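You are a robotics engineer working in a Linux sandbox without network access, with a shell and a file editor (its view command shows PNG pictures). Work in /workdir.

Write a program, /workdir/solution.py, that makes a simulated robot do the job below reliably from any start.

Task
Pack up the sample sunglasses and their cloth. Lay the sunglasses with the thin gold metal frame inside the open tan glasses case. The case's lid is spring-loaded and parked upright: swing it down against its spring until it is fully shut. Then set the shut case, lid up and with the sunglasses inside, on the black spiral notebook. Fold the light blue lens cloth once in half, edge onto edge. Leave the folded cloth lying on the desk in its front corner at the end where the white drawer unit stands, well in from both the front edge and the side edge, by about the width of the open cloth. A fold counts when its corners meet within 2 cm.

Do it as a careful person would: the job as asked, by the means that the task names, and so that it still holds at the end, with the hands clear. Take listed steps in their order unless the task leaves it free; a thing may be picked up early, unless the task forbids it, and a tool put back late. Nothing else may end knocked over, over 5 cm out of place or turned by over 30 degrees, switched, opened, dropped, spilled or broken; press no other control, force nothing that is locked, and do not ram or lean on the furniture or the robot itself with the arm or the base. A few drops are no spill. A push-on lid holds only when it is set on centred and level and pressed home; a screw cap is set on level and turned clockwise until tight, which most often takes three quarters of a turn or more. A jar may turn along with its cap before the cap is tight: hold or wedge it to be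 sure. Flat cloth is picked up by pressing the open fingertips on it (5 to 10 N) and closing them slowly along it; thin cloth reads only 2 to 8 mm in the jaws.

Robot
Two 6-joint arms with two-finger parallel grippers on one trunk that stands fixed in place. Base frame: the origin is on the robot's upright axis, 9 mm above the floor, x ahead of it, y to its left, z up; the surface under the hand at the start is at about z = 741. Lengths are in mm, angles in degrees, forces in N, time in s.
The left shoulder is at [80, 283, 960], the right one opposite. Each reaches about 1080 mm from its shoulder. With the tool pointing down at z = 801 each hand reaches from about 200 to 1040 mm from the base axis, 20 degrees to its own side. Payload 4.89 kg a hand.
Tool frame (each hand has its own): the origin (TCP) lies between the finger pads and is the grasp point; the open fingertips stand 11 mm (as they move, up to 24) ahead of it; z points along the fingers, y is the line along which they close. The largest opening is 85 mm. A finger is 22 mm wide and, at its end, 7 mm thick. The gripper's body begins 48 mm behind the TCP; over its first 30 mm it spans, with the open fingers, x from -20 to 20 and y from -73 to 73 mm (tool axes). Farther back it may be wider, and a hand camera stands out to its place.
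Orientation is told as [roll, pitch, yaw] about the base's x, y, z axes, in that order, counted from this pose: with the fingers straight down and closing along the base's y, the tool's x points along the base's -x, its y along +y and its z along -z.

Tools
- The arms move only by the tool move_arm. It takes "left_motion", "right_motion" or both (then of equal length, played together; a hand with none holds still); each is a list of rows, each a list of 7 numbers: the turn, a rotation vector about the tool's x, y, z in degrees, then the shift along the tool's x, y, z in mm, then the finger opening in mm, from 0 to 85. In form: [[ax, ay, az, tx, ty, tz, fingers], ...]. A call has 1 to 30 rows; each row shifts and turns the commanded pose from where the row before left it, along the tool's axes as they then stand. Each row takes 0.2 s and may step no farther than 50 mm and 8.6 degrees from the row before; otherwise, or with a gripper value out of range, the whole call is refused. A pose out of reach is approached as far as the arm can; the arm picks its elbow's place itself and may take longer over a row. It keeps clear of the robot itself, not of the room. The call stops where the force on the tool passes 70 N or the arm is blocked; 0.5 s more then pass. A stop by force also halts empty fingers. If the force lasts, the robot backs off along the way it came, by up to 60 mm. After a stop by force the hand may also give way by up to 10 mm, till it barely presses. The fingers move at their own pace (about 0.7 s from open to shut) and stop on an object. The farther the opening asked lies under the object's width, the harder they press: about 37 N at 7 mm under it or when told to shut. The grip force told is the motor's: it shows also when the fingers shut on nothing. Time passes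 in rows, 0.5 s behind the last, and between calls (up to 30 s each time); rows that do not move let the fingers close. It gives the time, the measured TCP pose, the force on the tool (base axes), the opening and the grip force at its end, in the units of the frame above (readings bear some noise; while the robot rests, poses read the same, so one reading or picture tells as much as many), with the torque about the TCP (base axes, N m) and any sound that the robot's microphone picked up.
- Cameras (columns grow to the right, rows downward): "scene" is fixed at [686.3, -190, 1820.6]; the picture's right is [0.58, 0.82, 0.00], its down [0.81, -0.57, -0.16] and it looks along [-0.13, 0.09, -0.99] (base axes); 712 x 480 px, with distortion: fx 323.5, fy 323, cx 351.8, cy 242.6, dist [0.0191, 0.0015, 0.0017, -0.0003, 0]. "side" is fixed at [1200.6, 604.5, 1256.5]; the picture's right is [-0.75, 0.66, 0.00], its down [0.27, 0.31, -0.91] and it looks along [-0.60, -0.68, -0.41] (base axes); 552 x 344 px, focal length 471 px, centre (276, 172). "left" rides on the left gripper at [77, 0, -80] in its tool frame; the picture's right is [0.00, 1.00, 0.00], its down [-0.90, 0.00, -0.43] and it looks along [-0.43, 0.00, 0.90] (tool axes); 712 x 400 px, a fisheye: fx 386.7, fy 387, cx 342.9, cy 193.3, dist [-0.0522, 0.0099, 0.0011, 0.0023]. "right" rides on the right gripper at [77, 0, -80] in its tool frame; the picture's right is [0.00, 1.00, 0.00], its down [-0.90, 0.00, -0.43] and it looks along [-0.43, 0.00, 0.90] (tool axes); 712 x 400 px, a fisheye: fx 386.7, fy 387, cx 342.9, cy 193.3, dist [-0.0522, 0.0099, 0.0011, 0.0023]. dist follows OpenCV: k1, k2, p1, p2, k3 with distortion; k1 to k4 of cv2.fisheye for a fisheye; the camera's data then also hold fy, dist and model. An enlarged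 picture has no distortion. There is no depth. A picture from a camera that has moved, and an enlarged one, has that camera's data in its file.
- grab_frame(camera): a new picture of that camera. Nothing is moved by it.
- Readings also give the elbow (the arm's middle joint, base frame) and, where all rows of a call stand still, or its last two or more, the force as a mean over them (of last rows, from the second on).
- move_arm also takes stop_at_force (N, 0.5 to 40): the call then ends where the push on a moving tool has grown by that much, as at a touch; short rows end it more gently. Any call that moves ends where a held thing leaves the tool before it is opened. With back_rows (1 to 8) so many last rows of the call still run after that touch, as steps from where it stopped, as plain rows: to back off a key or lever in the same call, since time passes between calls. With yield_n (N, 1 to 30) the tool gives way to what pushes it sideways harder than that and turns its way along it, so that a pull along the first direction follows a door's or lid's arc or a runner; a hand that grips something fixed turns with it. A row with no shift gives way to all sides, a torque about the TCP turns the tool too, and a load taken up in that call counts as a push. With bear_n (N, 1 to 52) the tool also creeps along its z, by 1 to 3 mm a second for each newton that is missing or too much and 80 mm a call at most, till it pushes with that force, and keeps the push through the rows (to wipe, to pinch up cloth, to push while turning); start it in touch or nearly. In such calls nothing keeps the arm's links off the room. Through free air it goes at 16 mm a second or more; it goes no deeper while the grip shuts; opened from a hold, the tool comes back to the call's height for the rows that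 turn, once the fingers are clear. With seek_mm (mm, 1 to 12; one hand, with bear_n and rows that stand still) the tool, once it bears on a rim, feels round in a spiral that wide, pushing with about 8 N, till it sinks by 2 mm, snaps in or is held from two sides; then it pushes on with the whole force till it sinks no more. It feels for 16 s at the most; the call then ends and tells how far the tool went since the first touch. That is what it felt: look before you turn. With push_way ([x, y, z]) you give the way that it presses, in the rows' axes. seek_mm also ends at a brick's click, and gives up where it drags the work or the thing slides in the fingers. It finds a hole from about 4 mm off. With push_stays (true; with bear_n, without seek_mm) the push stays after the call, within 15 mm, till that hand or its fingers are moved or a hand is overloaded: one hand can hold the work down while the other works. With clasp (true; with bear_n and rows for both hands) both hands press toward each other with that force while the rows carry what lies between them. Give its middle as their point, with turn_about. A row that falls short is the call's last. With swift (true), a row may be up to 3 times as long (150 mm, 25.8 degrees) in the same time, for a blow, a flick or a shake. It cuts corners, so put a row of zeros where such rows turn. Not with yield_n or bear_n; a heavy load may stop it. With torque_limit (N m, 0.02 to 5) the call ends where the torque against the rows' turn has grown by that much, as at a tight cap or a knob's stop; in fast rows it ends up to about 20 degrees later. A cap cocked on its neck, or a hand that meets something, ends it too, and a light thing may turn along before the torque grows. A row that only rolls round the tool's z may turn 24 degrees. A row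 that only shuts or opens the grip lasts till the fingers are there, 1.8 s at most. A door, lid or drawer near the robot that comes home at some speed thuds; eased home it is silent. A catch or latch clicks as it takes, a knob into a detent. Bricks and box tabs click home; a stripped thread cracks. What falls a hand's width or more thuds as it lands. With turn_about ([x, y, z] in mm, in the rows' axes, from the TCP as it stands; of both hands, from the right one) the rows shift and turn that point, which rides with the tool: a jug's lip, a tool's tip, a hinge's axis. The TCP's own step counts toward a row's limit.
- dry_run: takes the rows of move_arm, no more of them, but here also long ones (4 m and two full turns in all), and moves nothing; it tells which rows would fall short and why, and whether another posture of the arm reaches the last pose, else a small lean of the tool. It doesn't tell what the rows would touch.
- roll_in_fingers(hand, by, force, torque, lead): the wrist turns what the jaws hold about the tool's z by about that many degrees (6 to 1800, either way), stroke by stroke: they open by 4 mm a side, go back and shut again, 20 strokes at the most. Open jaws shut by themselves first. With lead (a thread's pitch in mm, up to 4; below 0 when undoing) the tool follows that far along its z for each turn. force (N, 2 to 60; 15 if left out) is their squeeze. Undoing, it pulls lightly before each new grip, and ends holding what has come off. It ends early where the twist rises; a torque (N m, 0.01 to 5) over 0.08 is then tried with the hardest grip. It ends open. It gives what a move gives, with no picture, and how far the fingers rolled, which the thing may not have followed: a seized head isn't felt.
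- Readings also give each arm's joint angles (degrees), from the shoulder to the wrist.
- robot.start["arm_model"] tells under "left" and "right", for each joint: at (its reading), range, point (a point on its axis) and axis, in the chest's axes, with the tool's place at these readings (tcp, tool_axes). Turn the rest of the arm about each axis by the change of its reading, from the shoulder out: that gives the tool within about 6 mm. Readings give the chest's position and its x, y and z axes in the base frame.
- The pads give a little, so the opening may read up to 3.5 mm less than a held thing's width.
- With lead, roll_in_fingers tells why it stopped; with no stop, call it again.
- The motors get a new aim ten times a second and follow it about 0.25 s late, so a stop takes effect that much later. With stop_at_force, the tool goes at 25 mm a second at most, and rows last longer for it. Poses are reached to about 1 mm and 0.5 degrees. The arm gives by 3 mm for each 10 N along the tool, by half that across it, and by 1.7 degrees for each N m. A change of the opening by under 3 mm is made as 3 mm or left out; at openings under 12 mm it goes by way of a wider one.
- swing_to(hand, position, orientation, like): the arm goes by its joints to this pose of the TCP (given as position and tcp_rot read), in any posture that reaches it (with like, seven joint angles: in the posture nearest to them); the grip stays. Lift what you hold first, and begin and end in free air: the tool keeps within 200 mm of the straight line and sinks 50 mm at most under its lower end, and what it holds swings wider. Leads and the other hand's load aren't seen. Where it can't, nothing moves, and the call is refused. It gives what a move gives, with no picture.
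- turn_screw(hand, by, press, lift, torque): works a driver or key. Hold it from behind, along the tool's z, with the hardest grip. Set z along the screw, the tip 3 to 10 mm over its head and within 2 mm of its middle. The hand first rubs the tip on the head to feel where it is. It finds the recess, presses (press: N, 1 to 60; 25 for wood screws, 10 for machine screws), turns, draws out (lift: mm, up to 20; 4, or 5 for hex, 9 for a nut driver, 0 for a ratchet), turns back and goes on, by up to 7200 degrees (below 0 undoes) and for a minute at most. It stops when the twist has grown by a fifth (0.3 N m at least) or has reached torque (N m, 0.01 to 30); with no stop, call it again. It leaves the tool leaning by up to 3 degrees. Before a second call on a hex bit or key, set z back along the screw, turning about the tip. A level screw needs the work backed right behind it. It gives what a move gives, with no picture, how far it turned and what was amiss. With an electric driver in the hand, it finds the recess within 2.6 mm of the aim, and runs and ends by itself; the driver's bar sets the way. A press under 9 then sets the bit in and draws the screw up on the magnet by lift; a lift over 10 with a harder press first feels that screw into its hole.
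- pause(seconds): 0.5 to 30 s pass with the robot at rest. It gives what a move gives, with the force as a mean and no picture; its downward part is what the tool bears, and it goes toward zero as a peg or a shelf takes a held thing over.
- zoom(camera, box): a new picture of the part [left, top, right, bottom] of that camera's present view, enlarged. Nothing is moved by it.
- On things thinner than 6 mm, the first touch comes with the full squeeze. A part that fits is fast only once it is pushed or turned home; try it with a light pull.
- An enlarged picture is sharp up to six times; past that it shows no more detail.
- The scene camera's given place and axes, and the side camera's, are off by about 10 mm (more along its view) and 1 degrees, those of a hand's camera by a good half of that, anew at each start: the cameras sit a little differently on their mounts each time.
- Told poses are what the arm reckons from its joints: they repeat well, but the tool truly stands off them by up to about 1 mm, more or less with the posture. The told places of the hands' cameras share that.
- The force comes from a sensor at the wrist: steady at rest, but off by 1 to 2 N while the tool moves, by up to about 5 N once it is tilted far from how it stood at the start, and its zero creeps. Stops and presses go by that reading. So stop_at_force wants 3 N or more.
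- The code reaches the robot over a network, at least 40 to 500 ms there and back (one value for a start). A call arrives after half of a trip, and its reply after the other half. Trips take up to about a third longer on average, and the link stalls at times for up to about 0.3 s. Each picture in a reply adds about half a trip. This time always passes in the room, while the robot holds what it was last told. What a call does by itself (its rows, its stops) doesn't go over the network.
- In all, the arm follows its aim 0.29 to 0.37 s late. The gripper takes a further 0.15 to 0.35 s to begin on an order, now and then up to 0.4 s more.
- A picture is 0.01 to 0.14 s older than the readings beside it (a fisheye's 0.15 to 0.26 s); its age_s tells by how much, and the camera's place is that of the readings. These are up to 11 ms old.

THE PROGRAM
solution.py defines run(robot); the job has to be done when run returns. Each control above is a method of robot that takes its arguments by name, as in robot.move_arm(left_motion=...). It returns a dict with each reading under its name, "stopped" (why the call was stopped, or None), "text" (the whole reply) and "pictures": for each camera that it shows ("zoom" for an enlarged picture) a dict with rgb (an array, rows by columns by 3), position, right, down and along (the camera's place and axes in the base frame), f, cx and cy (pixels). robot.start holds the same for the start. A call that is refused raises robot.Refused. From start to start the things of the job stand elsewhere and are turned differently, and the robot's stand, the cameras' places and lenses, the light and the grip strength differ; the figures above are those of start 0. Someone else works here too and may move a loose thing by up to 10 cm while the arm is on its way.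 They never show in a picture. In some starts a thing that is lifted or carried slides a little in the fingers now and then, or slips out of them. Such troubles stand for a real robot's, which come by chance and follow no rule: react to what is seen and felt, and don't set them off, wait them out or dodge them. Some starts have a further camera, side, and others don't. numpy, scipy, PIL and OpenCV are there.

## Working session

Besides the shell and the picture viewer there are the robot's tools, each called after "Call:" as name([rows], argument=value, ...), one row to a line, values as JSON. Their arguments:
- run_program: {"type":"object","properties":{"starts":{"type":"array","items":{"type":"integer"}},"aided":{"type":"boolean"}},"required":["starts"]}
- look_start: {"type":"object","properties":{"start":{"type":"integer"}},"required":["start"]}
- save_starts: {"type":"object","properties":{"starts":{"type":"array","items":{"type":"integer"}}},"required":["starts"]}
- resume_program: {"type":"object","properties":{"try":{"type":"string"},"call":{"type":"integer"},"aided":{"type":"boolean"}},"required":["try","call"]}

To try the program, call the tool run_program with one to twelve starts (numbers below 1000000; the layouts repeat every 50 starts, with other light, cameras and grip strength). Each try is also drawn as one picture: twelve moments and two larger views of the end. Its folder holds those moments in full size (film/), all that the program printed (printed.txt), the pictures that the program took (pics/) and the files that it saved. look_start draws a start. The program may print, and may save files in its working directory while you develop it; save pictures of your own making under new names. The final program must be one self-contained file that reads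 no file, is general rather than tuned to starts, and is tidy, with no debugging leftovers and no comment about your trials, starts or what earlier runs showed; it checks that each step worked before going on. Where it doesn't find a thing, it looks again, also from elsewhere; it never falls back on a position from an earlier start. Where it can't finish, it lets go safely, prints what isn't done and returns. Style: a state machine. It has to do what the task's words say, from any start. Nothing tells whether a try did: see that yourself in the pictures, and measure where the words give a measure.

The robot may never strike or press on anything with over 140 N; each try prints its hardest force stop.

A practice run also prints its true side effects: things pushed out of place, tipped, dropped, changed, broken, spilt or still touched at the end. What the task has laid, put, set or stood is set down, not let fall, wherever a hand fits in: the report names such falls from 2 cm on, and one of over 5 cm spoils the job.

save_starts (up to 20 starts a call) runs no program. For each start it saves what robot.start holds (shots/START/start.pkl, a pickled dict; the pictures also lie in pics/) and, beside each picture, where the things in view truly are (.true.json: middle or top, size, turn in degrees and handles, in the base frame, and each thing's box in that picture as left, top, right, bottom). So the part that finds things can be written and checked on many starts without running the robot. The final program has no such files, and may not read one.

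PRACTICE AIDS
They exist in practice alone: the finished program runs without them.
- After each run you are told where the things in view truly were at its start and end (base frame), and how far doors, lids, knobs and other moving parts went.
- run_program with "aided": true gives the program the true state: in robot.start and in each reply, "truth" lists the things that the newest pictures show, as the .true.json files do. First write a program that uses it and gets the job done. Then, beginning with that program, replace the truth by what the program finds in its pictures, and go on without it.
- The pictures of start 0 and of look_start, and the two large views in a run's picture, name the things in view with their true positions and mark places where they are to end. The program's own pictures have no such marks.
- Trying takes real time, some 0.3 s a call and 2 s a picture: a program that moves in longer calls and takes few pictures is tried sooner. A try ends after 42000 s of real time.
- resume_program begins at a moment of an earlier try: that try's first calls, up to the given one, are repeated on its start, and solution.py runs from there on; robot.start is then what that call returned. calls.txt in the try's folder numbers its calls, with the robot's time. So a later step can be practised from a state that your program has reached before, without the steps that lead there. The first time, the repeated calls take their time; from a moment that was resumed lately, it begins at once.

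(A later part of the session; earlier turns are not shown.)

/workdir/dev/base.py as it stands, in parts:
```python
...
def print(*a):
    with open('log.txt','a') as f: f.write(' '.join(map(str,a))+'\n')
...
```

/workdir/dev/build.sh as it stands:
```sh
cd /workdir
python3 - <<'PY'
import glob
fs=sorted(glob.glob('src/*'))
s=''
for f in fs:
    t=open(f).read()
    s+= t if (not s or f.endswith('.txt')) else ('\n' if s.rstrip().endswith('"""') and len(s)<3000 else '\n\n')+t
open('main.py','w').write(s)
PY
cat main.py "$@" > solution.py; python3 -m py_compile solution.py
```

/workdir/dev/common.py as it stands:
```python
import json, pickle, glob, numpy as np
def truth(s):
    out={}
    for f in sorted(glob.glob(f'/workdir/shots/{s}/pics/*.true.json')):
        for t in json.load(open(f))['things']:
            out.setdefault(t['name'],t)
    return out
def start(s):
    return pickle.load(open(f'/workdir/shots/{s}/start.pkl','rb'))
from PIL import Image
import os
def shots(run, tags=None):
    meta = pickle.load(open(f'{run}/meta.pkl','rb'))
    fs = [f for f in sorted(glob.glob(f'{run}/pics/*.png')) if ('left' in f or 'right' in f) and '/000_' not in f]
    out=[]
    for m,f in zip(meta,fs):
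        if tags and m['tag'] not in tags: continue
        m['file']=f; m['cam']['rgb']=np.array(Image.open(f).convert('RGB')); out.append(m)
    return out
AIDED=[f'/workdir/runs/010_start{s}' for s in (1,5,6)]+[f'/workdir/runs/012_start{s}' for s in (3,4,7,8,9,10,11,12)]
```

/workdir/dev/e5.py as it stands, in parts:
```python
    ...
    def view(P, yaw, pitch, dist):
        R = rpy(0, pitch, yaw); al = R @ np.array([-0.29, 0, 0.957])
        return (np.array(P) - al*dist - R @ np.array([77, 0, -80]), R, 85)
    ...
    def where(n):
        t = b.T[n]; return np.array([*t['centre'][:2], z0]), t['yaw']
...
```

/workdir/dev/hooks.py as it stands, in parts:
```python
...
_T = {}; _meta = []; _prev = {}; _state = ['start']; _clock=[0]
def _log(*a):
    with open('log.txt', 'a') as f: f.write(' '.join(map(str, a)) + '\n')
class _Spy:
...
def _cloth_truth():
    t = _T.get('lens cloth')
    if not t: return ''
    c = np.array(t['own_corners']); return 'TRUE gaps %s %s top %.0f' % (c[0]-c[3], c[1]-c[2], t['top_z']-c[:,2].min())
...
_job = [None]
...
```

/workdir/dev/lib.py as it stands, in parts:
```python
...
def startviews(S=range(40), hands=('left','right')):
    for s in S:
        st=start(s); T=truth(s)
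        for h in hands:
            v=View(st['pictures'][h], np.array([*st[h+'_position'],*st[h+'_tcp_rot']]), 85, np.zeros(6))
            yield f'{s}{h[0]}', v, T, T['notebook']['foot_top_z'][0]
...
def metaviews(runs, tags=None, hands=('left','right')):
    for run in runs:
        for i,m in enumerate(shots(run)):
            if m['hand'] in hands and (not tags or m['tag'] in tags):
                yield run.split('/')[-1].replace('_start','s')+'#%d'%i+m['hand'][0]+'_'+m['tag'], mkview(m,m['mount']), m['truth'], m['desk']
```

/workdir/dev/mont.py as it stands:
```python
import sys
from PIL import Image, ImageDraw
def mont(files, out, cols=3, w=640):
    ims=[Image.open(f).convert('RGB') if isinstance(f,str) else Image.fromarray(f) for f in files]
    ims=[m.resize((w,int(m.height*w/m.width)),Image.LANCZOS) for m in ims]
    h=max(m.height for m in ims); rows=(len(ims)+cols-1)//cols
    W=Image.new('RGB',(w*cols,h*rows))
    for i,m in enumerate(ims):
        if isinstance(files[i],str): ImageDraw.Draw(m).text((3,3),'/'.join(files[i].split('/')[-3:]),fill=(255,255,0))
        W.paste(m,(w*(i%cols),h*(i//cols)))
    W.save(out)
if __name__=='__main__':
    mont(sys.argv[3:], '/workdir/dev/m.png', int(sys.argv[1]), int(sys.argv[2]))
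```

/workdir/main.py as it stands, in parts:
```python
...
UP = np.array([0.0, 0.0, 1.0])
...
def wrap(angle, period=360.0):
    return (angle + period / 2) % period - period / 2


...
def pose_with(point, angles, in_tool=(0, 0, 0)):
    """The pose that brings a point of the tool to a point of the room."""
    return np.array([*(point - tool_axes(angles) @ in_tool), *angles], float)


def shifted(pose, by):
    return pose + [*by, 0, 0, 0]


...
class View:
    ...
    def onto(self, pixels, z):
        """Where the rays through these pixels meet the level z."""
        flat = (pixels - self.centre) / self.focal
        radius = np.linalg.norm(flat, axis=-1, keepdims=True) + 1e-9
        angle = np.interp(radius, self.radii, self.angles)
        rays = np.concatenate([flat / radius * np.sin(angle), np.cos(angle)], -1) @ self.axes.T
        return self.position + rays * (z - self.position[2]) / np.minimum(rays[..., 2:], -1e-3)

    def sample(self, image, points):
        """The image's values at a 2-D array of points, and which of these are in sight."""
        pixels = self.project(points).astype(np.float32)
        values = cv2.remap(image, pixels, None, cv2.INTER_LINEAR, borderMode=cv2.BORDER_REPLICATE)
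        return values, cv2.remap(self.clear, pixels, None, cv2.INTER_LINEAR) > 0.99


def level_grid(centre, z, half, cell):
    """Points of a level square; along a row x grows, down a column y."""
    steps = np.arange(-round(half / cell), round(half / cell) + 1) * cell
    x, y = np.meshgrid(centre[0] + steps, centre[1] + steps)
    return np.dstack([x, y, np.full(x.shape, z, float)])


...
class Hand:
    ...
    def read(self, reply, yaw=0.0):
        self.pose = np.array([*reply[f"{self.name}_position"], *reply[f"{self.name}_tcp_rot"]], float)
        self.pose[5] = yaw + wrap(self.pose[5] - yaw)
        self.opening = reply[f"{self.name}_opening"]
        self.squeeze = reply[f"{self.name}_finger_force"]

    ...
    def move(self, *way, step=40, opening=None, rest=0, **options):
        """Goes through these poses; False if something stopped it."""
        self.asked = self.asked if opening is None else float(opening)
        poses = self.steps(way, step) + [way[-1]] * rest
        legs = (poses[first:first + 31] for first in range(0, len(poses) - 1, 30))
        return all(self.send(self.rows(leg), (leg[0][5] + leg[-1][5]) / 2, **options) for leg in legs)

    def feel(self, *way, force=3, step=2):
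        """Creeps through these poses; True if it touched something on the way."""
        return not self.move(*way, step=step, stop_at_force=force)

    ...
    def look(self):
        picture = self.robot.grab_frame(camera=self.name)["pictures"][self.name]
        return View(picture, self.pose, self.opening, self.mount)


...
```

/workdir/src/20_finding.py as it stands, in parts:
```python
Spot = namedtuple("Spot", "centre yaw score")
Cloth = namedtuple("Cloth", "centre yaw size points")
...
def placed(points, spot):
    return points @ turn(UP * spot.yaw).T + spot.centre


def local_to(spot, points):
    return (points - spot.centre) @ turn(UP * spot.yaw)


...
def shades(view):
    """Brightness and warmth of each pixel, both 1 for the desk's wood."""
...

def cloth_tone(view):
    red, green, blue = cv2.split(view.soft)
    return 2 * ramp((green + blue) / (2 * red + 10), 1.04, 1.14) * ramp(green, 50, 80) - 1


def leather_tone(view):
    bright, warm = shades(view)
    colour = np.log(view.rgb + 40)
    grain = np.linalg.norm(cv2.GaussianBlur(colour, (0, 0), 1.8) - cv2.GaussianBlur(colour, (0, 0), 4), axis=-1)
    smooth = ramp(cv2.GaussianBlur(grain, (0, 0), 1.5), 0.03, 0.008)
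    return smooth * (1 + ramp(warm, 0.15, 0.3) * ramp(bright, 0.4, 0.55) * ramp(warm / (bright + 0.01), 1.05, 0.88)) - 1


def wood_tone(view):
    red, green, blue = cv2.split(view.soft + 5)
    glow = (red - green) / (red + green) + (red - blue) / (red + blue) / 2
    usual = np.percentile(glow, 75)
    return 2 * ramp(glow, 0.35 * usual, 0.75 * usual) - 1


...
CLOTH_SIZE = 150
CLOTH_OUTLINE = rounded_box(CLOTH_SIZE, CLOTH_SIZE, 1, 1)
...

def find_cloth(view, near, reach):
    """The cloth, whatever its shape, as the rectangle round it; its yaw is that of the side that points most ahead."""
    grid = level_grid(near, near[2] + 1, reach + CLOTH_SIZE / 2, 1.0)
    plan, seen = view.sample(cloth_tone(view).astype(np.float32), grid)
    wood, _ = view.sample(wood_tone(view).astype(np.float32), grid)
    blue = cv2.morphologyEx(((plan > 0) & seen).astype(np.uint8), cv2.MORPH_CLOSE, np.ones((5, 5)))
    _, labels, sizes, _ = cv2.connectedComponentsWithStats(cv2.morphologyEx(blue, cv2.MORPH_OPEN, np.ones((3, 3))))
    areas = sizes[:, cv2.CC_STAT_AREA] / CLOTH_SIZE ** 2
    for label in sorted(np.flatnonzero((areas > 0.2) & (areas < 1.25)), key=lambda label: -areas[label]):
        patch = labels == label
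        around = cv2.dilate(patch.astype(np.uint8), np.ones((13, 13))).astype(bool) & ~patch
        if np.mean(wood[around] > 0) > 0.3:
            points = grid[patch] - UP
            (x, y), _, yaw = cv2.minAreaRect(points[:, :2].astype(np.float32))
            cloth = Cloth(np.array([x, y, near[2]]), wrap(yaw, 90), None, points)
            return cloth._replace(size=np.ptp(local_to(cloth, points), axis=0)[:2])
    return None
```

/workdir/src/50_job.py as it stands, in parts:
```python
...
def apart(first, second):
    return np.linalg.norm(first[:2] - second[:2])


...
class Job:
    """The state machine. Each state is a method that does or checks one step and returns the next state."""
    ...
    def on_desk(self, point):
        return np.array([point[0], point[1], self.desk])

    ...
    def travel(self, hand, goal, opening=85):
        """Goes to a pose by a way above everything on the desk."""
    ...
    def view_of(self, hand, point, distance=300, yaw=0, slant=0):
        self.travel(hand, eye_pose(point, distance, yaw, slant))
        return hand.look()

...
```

View /workdir/dev/m.png

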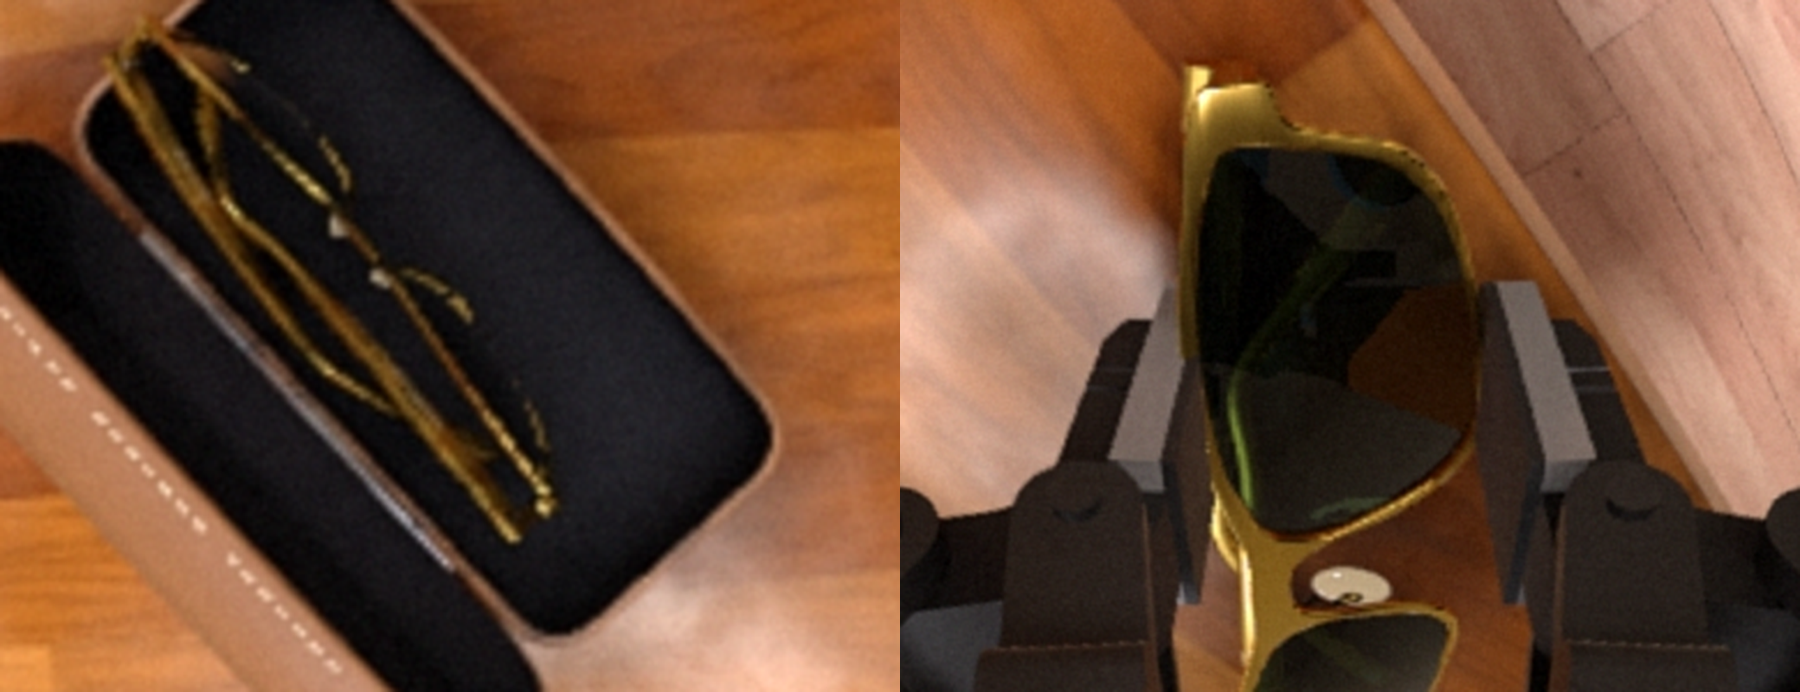

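```bash
cd /workdir && python3 - <<'E'
import re
p='src/20_finding.py'; s=open(p).read()
a=s.index('def cloth_tone(view):'); b=s.index('def leather_tone')
s=s[:a]+s[b:]
a=s.index('def find_cloth(view')
s=s[:a]+'''def find_cloth(view, near, reach):
    """The bluest light patch of fitting size on the wood, as the rectangle round it, with its x most nearly ahead."""
    grid = level_grid(near, near[2] + 1, reach + CLOTH_SIZE / 2, 1.0)
    layers = [np.log((view.soft[..., 2] + 5) / (view.soft[..., 0] + 5)), shades(view)[0], wood_tone(view)]
    plan, seen = view.sample(np.dstack(layers).astype(np.float32), grid)
    blueness, bright, wood = cv2.split(plan)
    blueness[~seen | (bright < 0.35)] = -9
    seeds = cv2.erode(np.where(bright > 0.55, blueness, -9), np.ones((25, 25)))
    while seeds.max() > 0:
        seed = np.unravel_index(seeds.argmax(), seeds.shape)
        alike = cv2.morphologyEx((blueness > seeds[seed] - 0.2).astype(np.uint8), cv2.MORPH_CLOSE, np.ones((5, 5)))
        _, labels = cv2.connectedComponents(cv2.morphologyEx(alike, cv2.MORPH_OPEN, np.ones((5, 5))))
        patch = labels == labels[seed]
        seeds[patch] = -9
        around = cv2.dilate(patch.astype(np.uint8), np.ones((13, 13))).astype(bool) & ~patch
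        if 0.2 < patch.sum() / CLOTH_SIZE ** 2 < 1.25 and np.mean(wood[around] > 0) > 0.3:
            points = grid[patch] - UP
            (x, y), _, yaw = cv2.minAreaRect(points[:, :2].astype(np.float32))
            cloth = Cloth(np.array([x, y, near[2]]), wrap(yaw, 90), None, points)
            return cloth._replace(size=np.ptp(local_to(cloth, points), axis=0)[:2] + 2)
    return None
'''
open(p,'w').write(s)
E
bash dev/build.sh dev/hooks.py; cd dev; python3 - <<'E'
from lib import *
for n,v,T,z in startviews(hands=('right',)):
    t=T['lens cloth']; c=np.array(t['centre']); zc=T['desk right corner']; zc=np.array(zc.get('centre',zc.get('top')))
    cl=find_cloth(v,np.array([*v.onto(v.centre,z)[:2],z]),350)
    yaw=wrap(t.get('yaw',0),90); k=np.array(t['own_corners']); d=k[1]-k[0]; yaw=wrap(np.degrees(np.arctan2(d[1],d[0])),90)
    vis=v.sample(v.rgb,placed(CLOTH_OUTLINE,Spot(c,yaw,0))[None])[1].mean()
    print(n,'vis %.2f'%vis, cl and ((cl.centre-c)[:2],cl.size), 'zone in cloth frame',local_to(Spot(c,yaw,0),zc)[:2].round())
R=sorted(glob.glob('/workdir/runs/01[45]*'))
for n,v,T,z in metaviews(R,('check_cloth',)):
    cl=find_cloth(v,np.array([*v.onto(v.centre,z)[:2],z]),300)
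    print(n,cl and (cl.size,round(len(cl.points)/cl.size.prod(),2)))
print('left views (should be None or the cloth)')
for n,v,T,z in itertools.chain(startviews(hands=('left',)),metaviews(R,('check_shut_case',))):
    cl=find_cloth(v,np.array([*v.onto(v.centre,z)[:2],z]),350)
    if cl and apart(cl.centre,np.array(T['lens cloth']['centre']))>70: print(n,cl.centre,cl.size,T['notebook']['centre'])
E
```

```text
0r vis 0.52 (array([35.14,  1.91]), array([ 77.74, 149.68])) zone in cloth frame [-0. -5.]
1r vis 1.00 (array([-5.31, -2.19]), array([150.96, 151.08])) zone in cloth frame [ 0. -5.]
2r vis 0.59 (array([18.38,  9.06]), array([114.65, 148.72])) zone in cloth frame [-0. -5.]
3r vis 0.00 None zone in cloth frame [ 0. -5.]
4r vis 0.62 (array([16.85, -7.99]), array([113.86, 151.86])) zone in cloth frame [ 0. -5.]
5r vis 0.60 (array([9.31, 1.32]), array([113.72, 156.43])) zone in cloth frame [-1. -5.]
6r vis 0.64 (array([6.4 , 8.59]), array([125.95, 146.39])) zone in cloth frame [-1. -5.]
7r vis 0.44 (array([45.02,  0.76]), array([ 63., 154.])) zone in cloth frame [-0. -5.]
8r vis 0.70 (array([ 8.23, 10.57]), array([146.12, 146.21])) zone in cloth frame [-0. -5.]
9r vis 0.41 (array([35.23,  2.21]), array([ 56.38, 152.77])) zone in cloth frame [ 0. -5.]
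10r vis 0.70 (array([2.97, 0.2 ]), array([135.06, 151.47])) zone in cloth frame [-0. -5.]
11r vis 0.79 (array([ 0.2 , -4.93]), array([152.98, 153.41])) zone in cloth frame [ 0. -5.]
12r vis 0.52 (array([26.78,  2.56]), array([ 88.33, 150.93])) zone in cloth frame [-0. -5.]
13r vis 0.70 (array([ 5.56, -3.01]), array([142., 152.])) zone in cloth frame [-0. -5.]
14r vis 0.75 (array([-3.49,  1.93]), array([145.3 , 146.14])) zone in cloth frame [-1. -5.]
15r vis 0.61 (array([20.92,  1.03]), array([103.07, 148.  ])) zone in cloth frame [-1. -5.]
16r vis 0.53 (array([27.22,  7.75]), array([ 83., 148.])) zone in cloth frame [-0. -5.]
17r vis 0.43 (array([34.53,  5.8 ]), array([ 67.16, 154.44])) zone in cloth frame [-1. -5.]
18r vis 0.72 (array([ 1.97, -8.24]), array([151.29, 153.74])) zone in cloth frame [-1. -5.]
19r vis 0.83 (array([4.48, 3.22]), array([156.61, 155.38])) zone in cloth frame [-0. -5.]
20r vis 0.66 (array([9.23, 2.93]), array([133.24, 146.16])) zone in cloth frame [-0. -5.]
21r vis 0.80 (array([1.46, 2.07]), array([149.79, 149.39])) zone in cloth frame [-1. -5.]
22r vis 0.55 (array([25.66,  4.45]), array([ 95.56, 148.44])) zone in cloth frame [-0. -5.]
23r vis 0.39 (array([49.98,  4.42]), array([ 50., 146.])) zone in cloth frame [-0. -5.]
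24r vis 0.93 (array([-4.59,  3.11]), array([149.48, 149.28])) zone in cloth frame [-1. -5.]
25r vis 0.55 (array([27.33,  4.19]), array([ 95.36, 143.16])) zone in cloth frame [-0. -5.]
26r vis 0.56 (array([20.  , -2.78]), array([101.97, 153.58])) zone in cloth frame [-0. -5.]
27r vis 0.00 None zone in cloth frame [-0. -5.]
28r vis 0.32 None zone in cloth frame [ 0. -5.]
29r vis 0.64 (array([4.91, 4.07]), array([119.33, 151.42])) zone in cloth frame [-1. -5.]
30r vis 0.59 (array([15.89, -1.52]), array([ 99.39, 151.08])) zone in cloth frame [-0. -5.]
31r vis 0.00 None zone in cloth frame [-0. -5.]
32r vis 0.39 (array([54.6 ,  5.71]), array([ 48., 152.])) zone in cloth frame [-0. -5.]
33r vis 0.66 (array([ 1.1 , -6.97]), array([141.53, 155.04])) zone in cloth frame [-1. -5.]
34r vis 0.99 (array([2.06, 5.62]), array([144.86, 145.19])) zone in cloth frame [-1. -5.]
35r vis 0.94 (array([-0.84, -2.76]), array([152.7 , 152.43])) zone in cloth frame [-1. -5.]
36r vis 0.55 (array([24.11,  4.81]), array([111.76, 150.65])) zone in cloth frame [-1. -5.]
37r vis 0.52 (array([37.35,  3.64]), array([ 83.2 , 147.64])) zone in cloth frame [-0. -5.]
38r vis 0.43 (array([40.74,  9.04]), array([ 54.25, 148.07])) zone in cloth frame [-0. -5.]
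39r vis 0.68 (array([-0.29,  1.6 ]), array([132.81, 147.2 ])) zone in cloth frame [-0. -5.]
015s13#23r_check_cloth (array([148.88, 149.08]), np.float64(0.97))
015s13#24r_check_cloth (array([149., 149.]), np.float64(0.98))
015s13#26r_check_cloth (array([ 74.68, 150.09]), np.float64(0.96))
015s14#23r_check_cloth (array([149.25, 149.04]), np.float64(0.94))
015s14#24r_check_cloth (array([149.57, 149.57]), np.float64(0.97))
015s14#26r_check_cloth (array([ 74.93, 150.21]), np.float64(0.95))
015s20#23r_check_cloth (array([149.07, 149.35]), np.float64(0.97))
015s20#24r_check_cloth (array([149.96, 149.75]), np.float64(0.97))
015s20#26r_check_cloth (array([ 74., 149.]), np.float64(0.98))
015s25#23r_check_cloth (array([149.13, 149.17]), np.float64(0.97))
015s25#24r_check_cloth (array([149.14, 149.26]), np.float64(0.97))
015s25#25r_check_cloth (array([ 88.97, 149.31]), np.float64(0.95))
015s25#26r_check_cloth (array([148.84, 148.68]), np.float64(0.97))
015s26#23r_check_cloth (array([149.55, 149.57]), np.float64(0.97))
015s26#24r_check_cloth (array([150.26, 150.17]), np.float64(0.97))
015s26#26r_check_cloth (array([ 75.49, 151.3 ]), np.float64(0.94))
015s36#23r_check_cloth (array([150.12, 150.29]), np.float64(0.97))
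015s36#24r_check_cloth (array([150.81, 150.84]), np.float64(0.97))
015s36#26r_check_cloth (array([ 75.62, 150.98]), np.float64(0.95))
015s8#23r_check_cloth (array([149.64, 149.4 ]), np.float64(0.96))
015s8#24r_check_cloth (array([150.12, 150.3 ]), np.float64(0.97))
015s8#26r_check_cloth (array([ 75.12, 150.45]), np.float64(0.95))
left views (should be None or the cloth)
1l [836.34 610.82 755.  ] [239.09  88.06] [497.0, 147.0, 761.0]
9l [770.89 569.   751.  ] [222.09 222.65] [384.0, 7.0, 757.0]
12l [814.31 467.51 746.  ] [207.59  71.79] [384.0, -9.0, 752.0]
14l [670.92 929.73 748.  ] [309. 153.] [563.0, 139.0, 754.0]
16l [762.03 819.18 754.  ] [264. 160.] [527.0, 14.0, 761.0]
28l [771.72 537.53 745.  ] [224.12 215.05] [337.0, -31.0, 752.0]
33l [803.16 492.78 741.  ] [202.51  82.5 ] [447.0, 19.0, 748.0]
014s12#22l_check_shut_case [593.27 968.63 746.49] [ 74.91 159.35] [384.0, -9.0, 752.0]
014s12#24l_check_shut_case [789.36 465.98 746.49] [177.  97.] [384.0, -9.0, 752.0]
014s9#15l_check_shut_case [389.43   1.47 751.26] [201.5  154.86] [384.0, 7.0, 757.0]
014s9#24l_check_shut_case [779.1  468.2  751.26] [204.  91.] [384.0, 7.0, 757.0]
```

```bash
cd /workdir/dev && python3 - <<'E'
from lib import *
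for r in ('012_start7','012_start8'):
    for m in shots('/workdir/runs/'+r)[-6:]:
        print(r,m['tag'],m['file'][-14:],m['pos'],m['rot'], np.array(m['truth']['lens cloth']['own_corners']).tolist())
fs=[shots('/workdir/runs/'+r)[i]['file'] for r in ('012_start7','012_start8') for i in (-2,-1)]
mont(fs,'m.png',2,712)
E
grep -n -i "dab\|smooth" e*.py | head
```

```text
012_start7 nlow s/060_left.png [412.3, -26.9, 799.5] [-1.3, -0.2, 96.4] [[390.0, -291.0, 742.0], [496.0, -397.0, 742.0], [602.0, -291.0, 742.0], [496.0, -185.0, 742.0]]
012_start7 set s/068_left.png [368.0, -216.0, 983.6] [0.3, 17.0, -14.3] [[390.0, -291.0, 742.0], [496.0, -397.0, 742.0], [602.0, -291.0, 742.0], [496.0, -185.0, 742.0]]
012_start7 cloth /072_right.png [481.1, -275.7, 987.6] [-0.1, 10.1, 135.1] [[390.0, -291.0, 742.0], [496.0, -397.0, 742.0], [602.0, -291.0, 742.0], [496.0, -185.0, 742.0]]
012_start7 pinched /078_right.png [418.1, -368.3, 769.2] [0.1, -0.1, 135.0] [[365.0, -328.0, 770.0], [458.0, -430.0, 739.0], [565.0, -327.0, 742.0], [459.0, -222.0, 742.0]]
012_start7 mid /081_right.png [495.0, -291.7, 810.9] [39.5, 0.1, 135.0] [[462.0, -239.0, 783.0], [507.0, -369.0, 806.0], [564.0, -330.0, 742.0], [458.0, -224.0, 742.0]]
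012_start7 folded /087_right.png [475.9, -270.4, 927.7] [-0.2, 10.2, 134.7] [[461.0, -225.0, 742.0], [560.0, -328.0, 764.0], [567.0, -326.0, 742.0], [459.0, -222.0, 742.0]]
012_start8 nlow s/059_left.png [393.2, 6.3, 810.2] [0.0, 0.0, 7.1] [[421.0, -111.0, 756.0], [435.0, -260.0, 756.0], [584.0, -246.0, 756.0], [570.0, -96.0, 756.0]]
012_start8 set s/067_left.png [398.7, -43.1, 996.5] [0.1, 17.1, -82.9] [[421.0, -111.0, 756.0], [435.0, -260.0, 756.0], [584.0, -246.0, 756.0], [570.0, -96.0, 756.0]]
012_start8 cloth /071_right.png [499.9, -157.4, 1000.2] [0.0, 10.0, 95.4] [[421.0, -111.0, 756.0], [435.0, -260.0, 756.0], [584.0, -246.0, 756.0], [570.0, -96.0, 756.0]]
012_start8 pinched /077_right.png [394.2, -188.4, 782.4] [0.0, -0.2, 95.3] [[380.0, -125.0, 786.0], [384.0, -262.0, 756.0], [533.0, -250.0, 756.0], [519.0, -101.0, 756.0]]
012_start8 mid /080_right.png [503.7, -177.3, 824.3] [39.5, 0.1, 95.5] [[512.0, -118.0, 794.0], [476.0, -250.0, 821.0], [533.0, -250.0, 756.0], [518.0, -101.0, 756.0]]
012_start8 folded /086_right.png [499.9, -150.4, 940.7] [0.2, 10.0, 95.3] [[519.0, -105.0, 756.0], [529.0, -247.0, 776.0], [536.0, -250.0, 756.0], [519.0, -101.0, 756.0]]
```

View /workdir/dev/m.png

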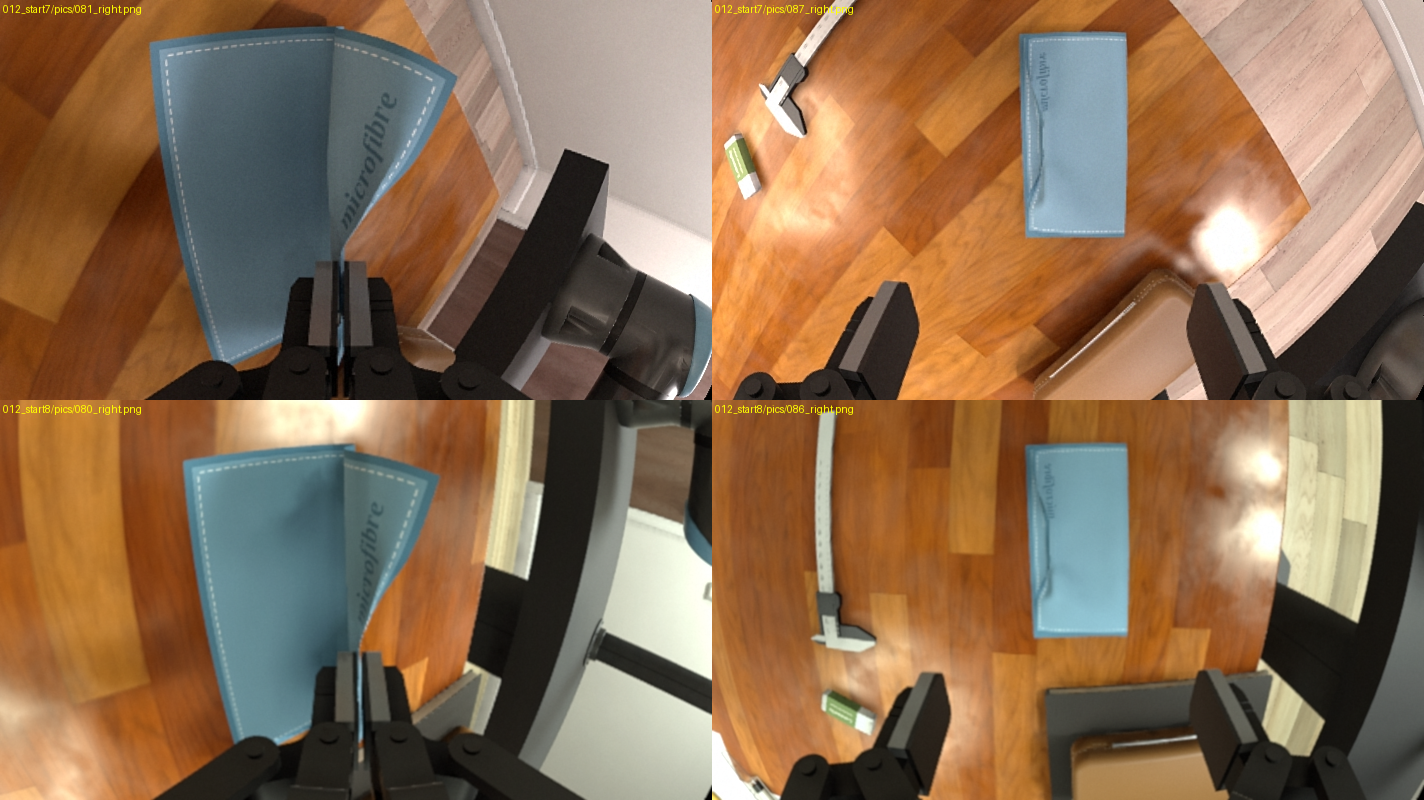

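```bash
cd /workdir && tail -3 runs/012_start7/calls.txt | cut -c1-200; tail -2 runs/012_start8/calls.txt | cut -c1-200; cat > dev/x1.py <<'E'
def run(robot):
    robot=_Spy(robot); job=Job(robot); _job[0]=job; h=job.right
    h.look()
    t=_T['lens cloth']; c=np.array(t['own_corners']); job.desk=c[:,2].min()-1
    def tr(): _log(_cloth_truth())
    tr()
    mid=job.on_desk(np.array(t['centre']))
    cloth=find_cloth(job.view_of(h,mid,300,0),mid,100)
    for yaw,sl in ((0,50),(90,50)):
        find_cloth(job.view_of(h,mid,300,cloth.yaw+yaw,sl),mid,100)
    for side in (-1,1):
        p=placed(np.array([cloth.size[0]/2-16,side*50,0]),cloth)
        pose=lambda z: pose_with(p+UP*z,(0,0,cloth.yaw+90),(0,0,23.1))
        job.travel(h,pose(35),8)
        h.feel(pose(-10)); h.move(pose(35),step=10); h.look(); tr()
    find_cloth(job.view_of(h,mid,300,cloth.yaw,50),mid,100)
    # slide the folded cloth
    pose=lambda d: pose_with(cloth.centre+d,(0,0,cloth.yaw),(0,0,10.2))
    job.travel(h,pose(UP*25),85); h.feel(pose(-UP*10))
    h.move(h.pose,h.pose,shifted(h.pose,(50,-40,0)),step=5,bear_n=5); h.move(shifted(h.pose,UP*40),step=10)
    find_cloth(job.view_of(h,mid,300,0),mid,100)
E
bash dev/build.sh dev/hooks.py dev/x1.py
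```

```text
67 122.2 s move_arm
68 124.6 s move_arm
69 124.8 s grab_frame
68 116.3 s move_arm
69 116.4 s grab_frame
```

Call:
resume_program(try="012_start7", call=69, aided=true)

```text
start 7: the program ran to its end; ended at 182 s after 27 calls; force stops 0; side effects: sketchbook tipped; sketchbook on the floor; sketchbook was pushed out of place; picture: runs/016_start7/film.png
truly, at the start (base frame, mm): gold sunglasses middle [453.0, 368.0, 758.0], turned -151.0 degrees; tan case top [559.0, 194.0, 744.0], turned -137.0 degrees; tan case lid middle [600.0, 149.0, 800.0], turned to 100.0 degrees (shut 0.0, open 100.0); tan glasses case middle [559.0, 194.0, 753.0], turned -137.0 degrees; notebook middle [409.0, -27.0, 748.0], turned 6.0 degrees; lens cloth middle [491.0, -234.0, 742.0], its own corners [[414.0, -161.0, 742.0], [419.0, -311.0, 742.0], [568.0, -307.0, 742.0], [564.0, -157.0, 742.0]], 100% lying open; desk right corner top [491.0, -239.0, 742.0], turned -92.0 degrees; caliper slide middle [690.0, -178.0, 745.0], slid to 0.0 (shut 0.0, open 150.0); caliper middle [685.0, -246.0, 744.0], turned -92.0 degrees; eraser middle [698.0, -72.0, 748.0], turned -22.0 degrees; gold sunglasses inner arm middle [470.0, 365.0, 749.0], turned to -0.0 degrees (shut 0.0, open 86.0); gold sunglasses outer arm middle [449.0, 350.0, 744.0], turned to 1.2 degrees (shut 0.0, open 86.0); black felt pen middle [918.0, 413.0, 747.0], turned -51.0 degrees; black felt pen cap middle [760.0, 74.0, 748.0], turned -122.0 degrees; sunglasses sketch middle [909.0, 516.0, 742.0], its own corners [[737.0, 555.0, 742.0], [829.0, 359.0, 742.0], [1082.0, 477.0, 742.0], [990.0, 673.0, 742.0]], 100% lying open; ruler roller middle [883.0, 173.0, 751.0], turned to 0.1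 degrees (shut 0.0, open 360.0)
truly, at the end (base frame, mm): gold sunglasses middle [326.0, -202.0, 760.0], turned -88.0 degrees; tan case top [324.0, -203.0, 744.0], turned -85.0 degrees; tan case lid middle [324.0, -203.0, 779.0], turned to -0.0 degrees (shut 0.0, open 100.0); tan glasses case middle [324.0, -203.0, 753.0], turned -85.0 degrees; notebook middle [208.0, -295.0, -2.0], turned -146.0 degrees; lens cloth middle [489.0, -301.0, 744.0], its own corners [[460.0, -226.0, 742.0], [562.0, -325.0, 764.0], [569.0, -323.0, 742.0], [457.0, -224.0, 742.0]], 53% lying open; desk right corner top [491.0, -239.0, 742.0], turned -92.0 degrees; caliper middle [685.0, -246.0, 744.0], turned -92.0 degrees; caliper slide middle [690.0, -178.0, 745.0], slid to 0.0 (shut 0.0, open 150.0); gold sunglasses outer arm middle [340.0, -213.0, 747.0], turned to 1.3 degrees (shut 0.0, open 86.0); gold sunglasses inner arm middle [337.0, -188.0, 752.0], turned to -0.0 degrees (shut 0.0, open 86.0); eraser middle [698.0, -72.0, 748.0], turned -22.0 degrees
truly, parts that move: tan case lid turns from 0 (shut) to 100 (open) degrees: 100 at the start, 0 to 100 on the way, -0 at the end; caliper slide slides from 0 (shut) to 150 (open) mm: 0 at the start, 0 to 0 on the way, 0 at the end; gold sunglasses inner arm turns from 0 (shut) to 86 (open) degrees: -0 at the start, -0 to 0.2 on the way, -0 at the end; gold sunglasses outer arm turns from 0 (shut) to 86 (open) degrees: 1.2 at the start, 1.2 to 1.7 on the way, 1.3 at the end; ruler roller turns from 0 (shut) to 360 (open) degrees: 0.1 at the start, 0.1 to 0.1 on the way, 0.1 at the end
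```

```bash
cd /workdir && grep -v MOVED runs/016_start7/log.txt | cut -c1-220; cd dev; python3 - <<'E'
from lib import *
fs=sorted(glob.glob('/workdir/runs/016_start7/pics/*right.png')); print(fs)
mont(fs[-6:],'m.png',2,712)
E
```

```text
   pic 0
TRUE gaps [ 2. -3.  0.] [-7. -2. 22.] top 22
  130.6 r [538.4, -301.1, 941.1] [0.2, 17.2, 0.1] F [-1.0, -0.8, -0.3] open 85.2 0.1  
   pic 1
   cloth (array([ 488.7, -301.7,  741. ]), -44.2, array([156.4,  77.5]), np.float64(0.95)) TRUE gaps [ 2. -3.  0.] [-7. -2. 22.] top 22
  134.3 r [401.1, -216.8, 908.9] [-0.1, -33.0, -44.2] F [-0.3, 0.6, 0.2] open 85.2 0.2  
   pic 2
   cloth (array([ 499.1, -313.1,  741. ]), -44.2, array([183.8,  78.1]), np.float64(0.85)) TRUE gaps [ 2. -3.  0.] [-7. -2. 22.] top 22
  136.9 r [402.1, -302.6, 908.6] [0.2, -32.9, 0.8] F [0.4, 1.8, -0.7] open 85.2 0.0  
  138.0 r [402.2, -302.6, 908.6] [0.2, -32.9, 0.7] F [0.5, 1.8, -0.7] open 85.2 0.1  
   pic 3
   cloth (array([ 499.9, -303.4,  741. ]), -43.9, array([175.7,  90.1]), np.float64(0.78)) TRUE gaps [ 2. -3.  0.] [-7. -2. 22.] top 22
  141.6 r [498.8, -381.1, 800.1] [-0.3, -0.1, 45.9] F [-0.2, 0.4, 0.3] open 8.7 0.1  
  146.3 r [499.5, -381.3, 766.9] [-0.3, -0.2, 45.9] F [-0.4, -0.4, 0.4] open 8.7 0.0 {'stop_at_force': 3} stopped in row 20 (right hand): the force on the tool changed by as mu
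  148.0 r [498.4, -381.1, 799.0] [0.3, 0.1, 45.9] F [-0.5, -0.1, -0.7] open 8.7 0.0  
   pic 4
TRUE gaps [ 3. -2.  0.] [-7. -2. 22.] top 22
  150.0 r [498.0, -380.7, 891.3] [0.3, 0.1, 45.9] F [-0.4, 0.5, -0.5] open 8.7 0.1  
  152.3 r [568.3, -309.5, 798.5] [0.1, 0.0, 45.9] F [0.0, 0.1, -0.3] open 8.7 0.1  
  156.9 r [569.0, -309.4, 765.7] [0.1, 0.0, 45.9] F [-0.2, 0.0, 0.7] open 8.7 0.1 {'stop_at_force': 3} stopped in row 19 (right hand): the force on the tool changed by as mu
  158.6 r [567.6, -308.9, 798.7] [0.1, -0.1, 45.9] F [0.2, 0.0, -0.7] open 8.7 0.0  
   pic 5
TRUE gaps [ 3. -2.  0.] [-7. -2. 22.] top 22
  160.6 r [567.8, -308.7, 891.3] [0.1, -0.1, 45.9] F [-0.4, 0.0, -0.5] open 8.7 0.0  
  164.6 r [400.7, -215.5, 908.0] [0.2, -33.4, -44.3] F [0.1, 0.9, -0.5] open 85.2 0.2  
   pic 6
   cloth (array([ 499.4, -313.8,  741. ]), -44.2, array([185.1,  78.5]), np.float64(0.84)) TRUE gaps [ 3. -2.  0.] [-7. -2. 22.] top 22
  167.7 r [487.3, -303.1, 775.7] [-0.5, 0.1, -44.4] F [0.4, -0.5, 0.4] open 85.2 0.1  
  171.3 r [488.5, -301.7, 752.4] [0.0, -0.1, -44.4] F [-0.1, 0.2, 0.0] open 85.2 0.2 {'stop_at_force': 3} stopped in row 15 (right hand): the force on the tool changed by as mu
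  175.2 r [539.4, -341.5, 752.2] [0.0, -0.1, -44.4] F [-0.9, 0.6, 2.6] open 85.2 0.3 {'bear_n': 5} 
  176.9 r [538.6, -341.8, 791.9] [0.0, -0.2, -44.4] F [-0.1, 0.1, -0.4] open 85.2 0.1  
  178.5 r [538.8, -341.7, 891.1] [0.1, -0.2, -44.4] F [-0.1, 0.4, -0.5] open 85.2 0.1  
  181.2 r [538.4, -301.4, 941.9] [0.0, 17.0, 0.0] F [-0.7, -1.0, -0.1] open 85.2 0.0  
   pic 7
   cloth (array([ 490.1, -302.3,  741. ]), -41.9, array([156.3,  77.4]), np.float64(0.95)) TRUE gaps [ 3. -2.  0.] [-7. -2. 22.] top 22
['/workdir/runs/016_start7/pics/088_right.png', '/workdir/runs/016_start7/pics/089_right.png', '/workdir/runs/016_start7/pics/092_right.png', '/workdir/runs/016_start7/pics/094_right.png', '/workdir/runs/016_start7/pics/098_right.png', '/workdir/runs/016_start7/pics/103_right.png', '/workdir/runs/016_start7/pics/109_right.png', '/workdir/runs/016_start7/pics/112_right.png', '/workdir/runs/016_start7/pics/121_right.png']
```

View /workdir/dev/m.png

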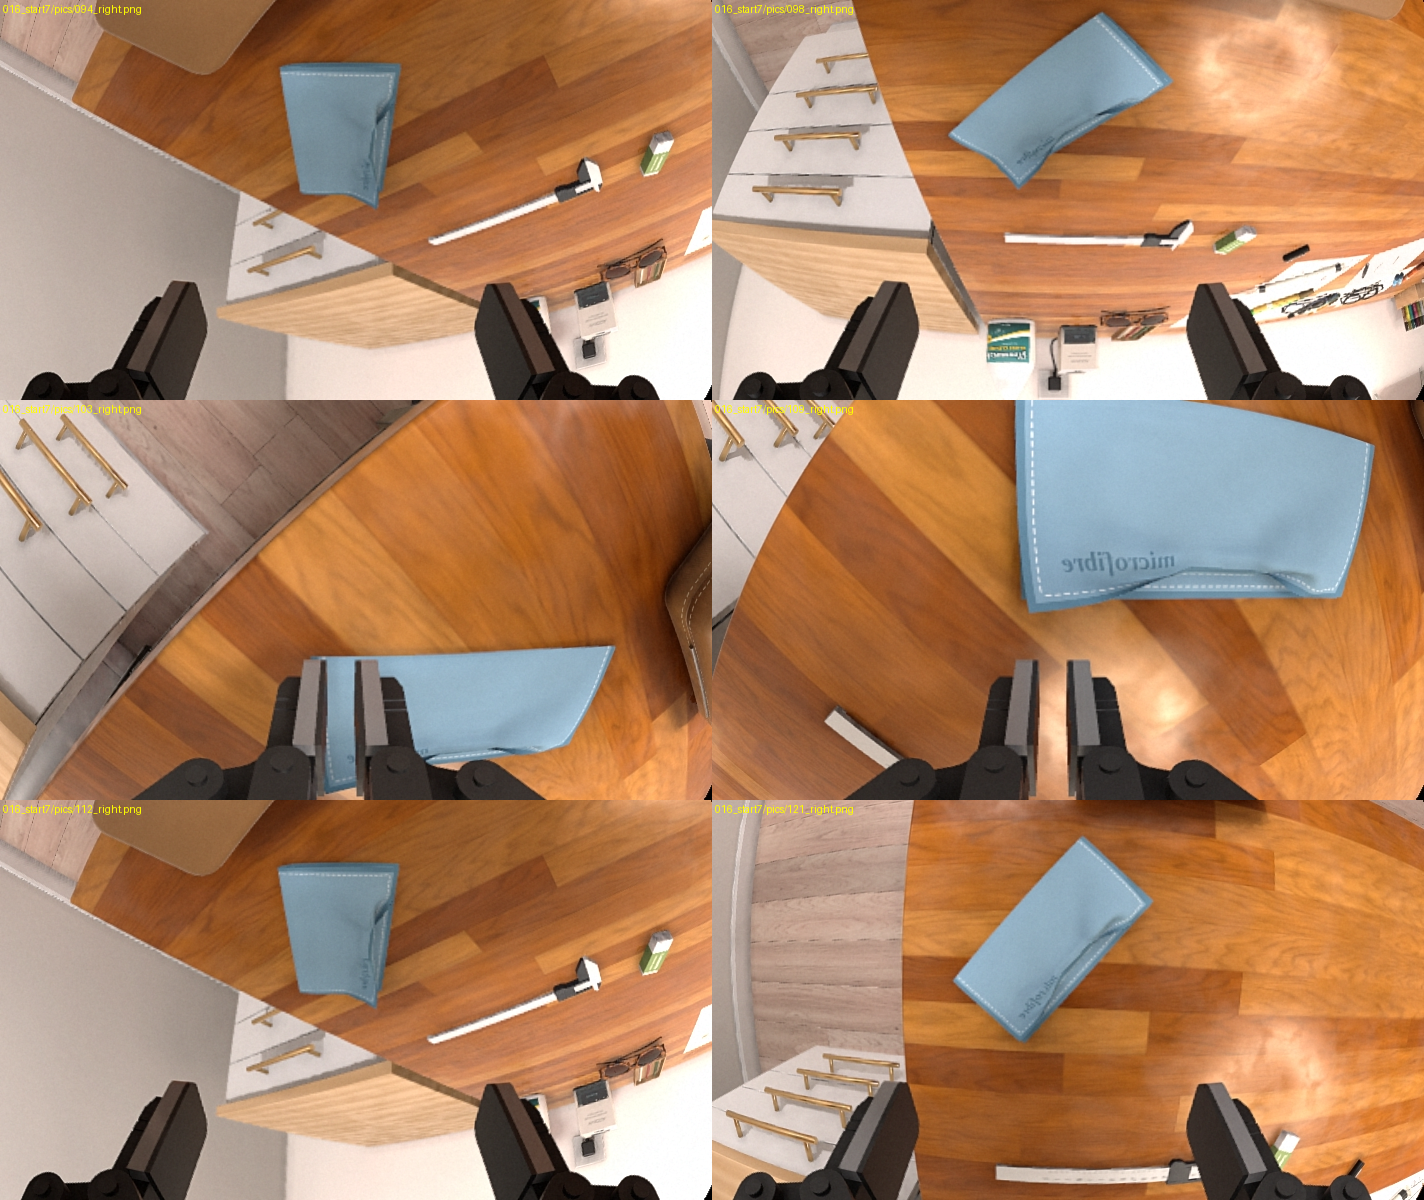

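```bash
cd /workdir && cat > dev/x1.py <<'E'
def run(robot):
    robot=_Spy(robot); job=Job(robot); _job[0]=job; h=job.right
    h.look()
    t=_T['lens cloth']; c=np.array(t['own_corners']); job.desk=c[:,2].min()-1
    def tr(): _log(_cloth_truth())
    tr()
    mid=job.on_desk(np.array(t['centre']))
    cloth=find_cloth(job.view_of(h,mid,300,0),mid,100)
    find_cloth(job.view_of(h,mid,300,cloth.yaw,50),mid,100)
    for side in (-1,0,1):
        p=placed(np.array([cloth.size[0]/2-12,side*50,0]),cloth)
        pose=lambda z: pose_with(p+UP*z,(0,0,cloth.yaw),(0,0,23.1))
        h.move(pose(35),opening=15)
        h.feel(pose(-10)); h.move(pose(35),step=10); h.look(); tr()
    find_cloth(job.view_of(h,mid,300,cloth.yaw,50),mid,100)
    # slide the folded cloth
    pose=lambda d: pose_with(cloth.centre+d,(0,0,cloth.yaw),(0,0,10.2))
    job.travel(h,pose(UP*25),85); h.feel(pose(-UP*10))
    h.move(h.pose,h.pose,shifted(h.pose,(30,-60,0)),step=5,bear_n=5); h.move(shifted(h.pose,UP*40),step=10)
    find_cloth(job.view_of(h,mid,300,0),mid,100)
E
bash dev/build.sh dev/hooks.py dev/x1.py
```

```text
(no output)
```

Call:
resume_program(try="012_start8", call=69, aided=true)

```text
start 8: the program ran to its end; ended at 166 s after 27 calls; force stops 0; side effects: none; picture: runs/017_start8/film.png
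truly, at the start (base frame, mm): gold sunglasses middle [400.0, 497.0, 771.0], turned 150.0 degrees; tan case top [531.0, 216.0, 758.0], turned -122.0 degrees; tan case lid middle [583.0, 183.0, 814.0], turned to 100.0 degrees (shut 0.0, open 100.0); tan glasses case middle [531.0, 216.0, 766.0], turned -122.0 degrees; notebook middle [393.0, 7.0, 762.0], turned -83.0 degrees; lens cloth middle [503.0, -178.0, 756.0], its own corners [[421.0, -111.0, 756.0], [435.0, -260.0, 756.0], [584.0, -246.0, 756.0], [570.0, -96.0, 756.0]], 100% lying open; desk right corner top [503.0, -183.0, 755.0], turned -88.0 degrees; gold sunglasses inner arm middle [405.0, 480.0, 763.0], turned to -0.0 degrees (shut 0.0, open 86.0); gold sunglasses outer arm middle [382.0, 491.0, 758.0], turned to 1.2 degrees (shut 0.0, open 86.0); caliper slide middle [698.0, -109.0, 758.0], slid to 0.0 (shut 0.0, open 150.0); eraser middle [698.0, -3.0, 762.0], turned -18.0 degrees; caliper middle [697.0, -177.0, 758.0], turned -88.0 degrees; black felt pen cap middle [750.0, 147.0, 762.0], turned -119.0 degrees
truly, at the end (base frame, mm): gold sunglasses middle [392.0, 4.0, 787.0], turned -172.0 degrees; tan case top [393.0, 8.0, 771.0], turned -173.0 degrees; tan case lid middle [393.0, 8.0, 805.0], turned to -0.0 degrees (shut 0.0, open 100.0); tan glasses case middle [393.0, 8.0, 779.0], turned -173.0 degrees; notebook middle [393.0, 7.0, 762.0], turned -83.0 degrees; lens cloth middle [521.0, -240.0, 757.0], its own corners [[549.0, -164.0, 756.0], [559.0, -303.0, 777.0], [566.0, -310.0, 756.0], [549.0, -161.0, 756.0]], 53% lying open; desk right corner top [503.0, -183.0, 755.0], turned -88.0 degrees; caliper middle [697.0, -177.0, 758.0], turned -88.0 degrees; caliper slide middle [698.0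, -109.0, 758.0], slid to 0.0 (shut 0.0, open 150.0); gold sunglasses inner arm middle [406.0, -5.0, 778.0], turned to -0.0 degrees (shut 0.0, open 86.0); gold sunglasses outer arm middle [382.0, -11.0, 773.0], turned to 1.3 degrees (shut 0.0, open 86.0); eraser middle [698.0, -3.0, 762.0], turned -18.0 degrees; black felt pen cap middle [750.0, 147.0, 762.0], turned -119.0 degrees
truly, parts that move: tan case lid turns from 0 (shut) to 100 (open) degrees: 100 at the start, -0 to 100 on the way, -0 at the end; gold sunglasses inner arm turns from 0 (shut) to 86 (open) degrees: -0 at the start, -0 to 0.2 on the way, -0 at the end; gold sunglasses outer arm turns from 0 (shut) to 86 (open) degrees: 1.2 at the start, 1.2 to 1.7 on the way, 1.3 at the end; caliper slide slides from 0 (shut) to 150 (open) mm: 0 at the start, 0 to 0 on the way, 0 at the end; ruler roller turns from 0 (shut) to 360 (open) degrees: 0.1 at the start, 0.1 to 0.1 on the way, 0.1 at the end
```

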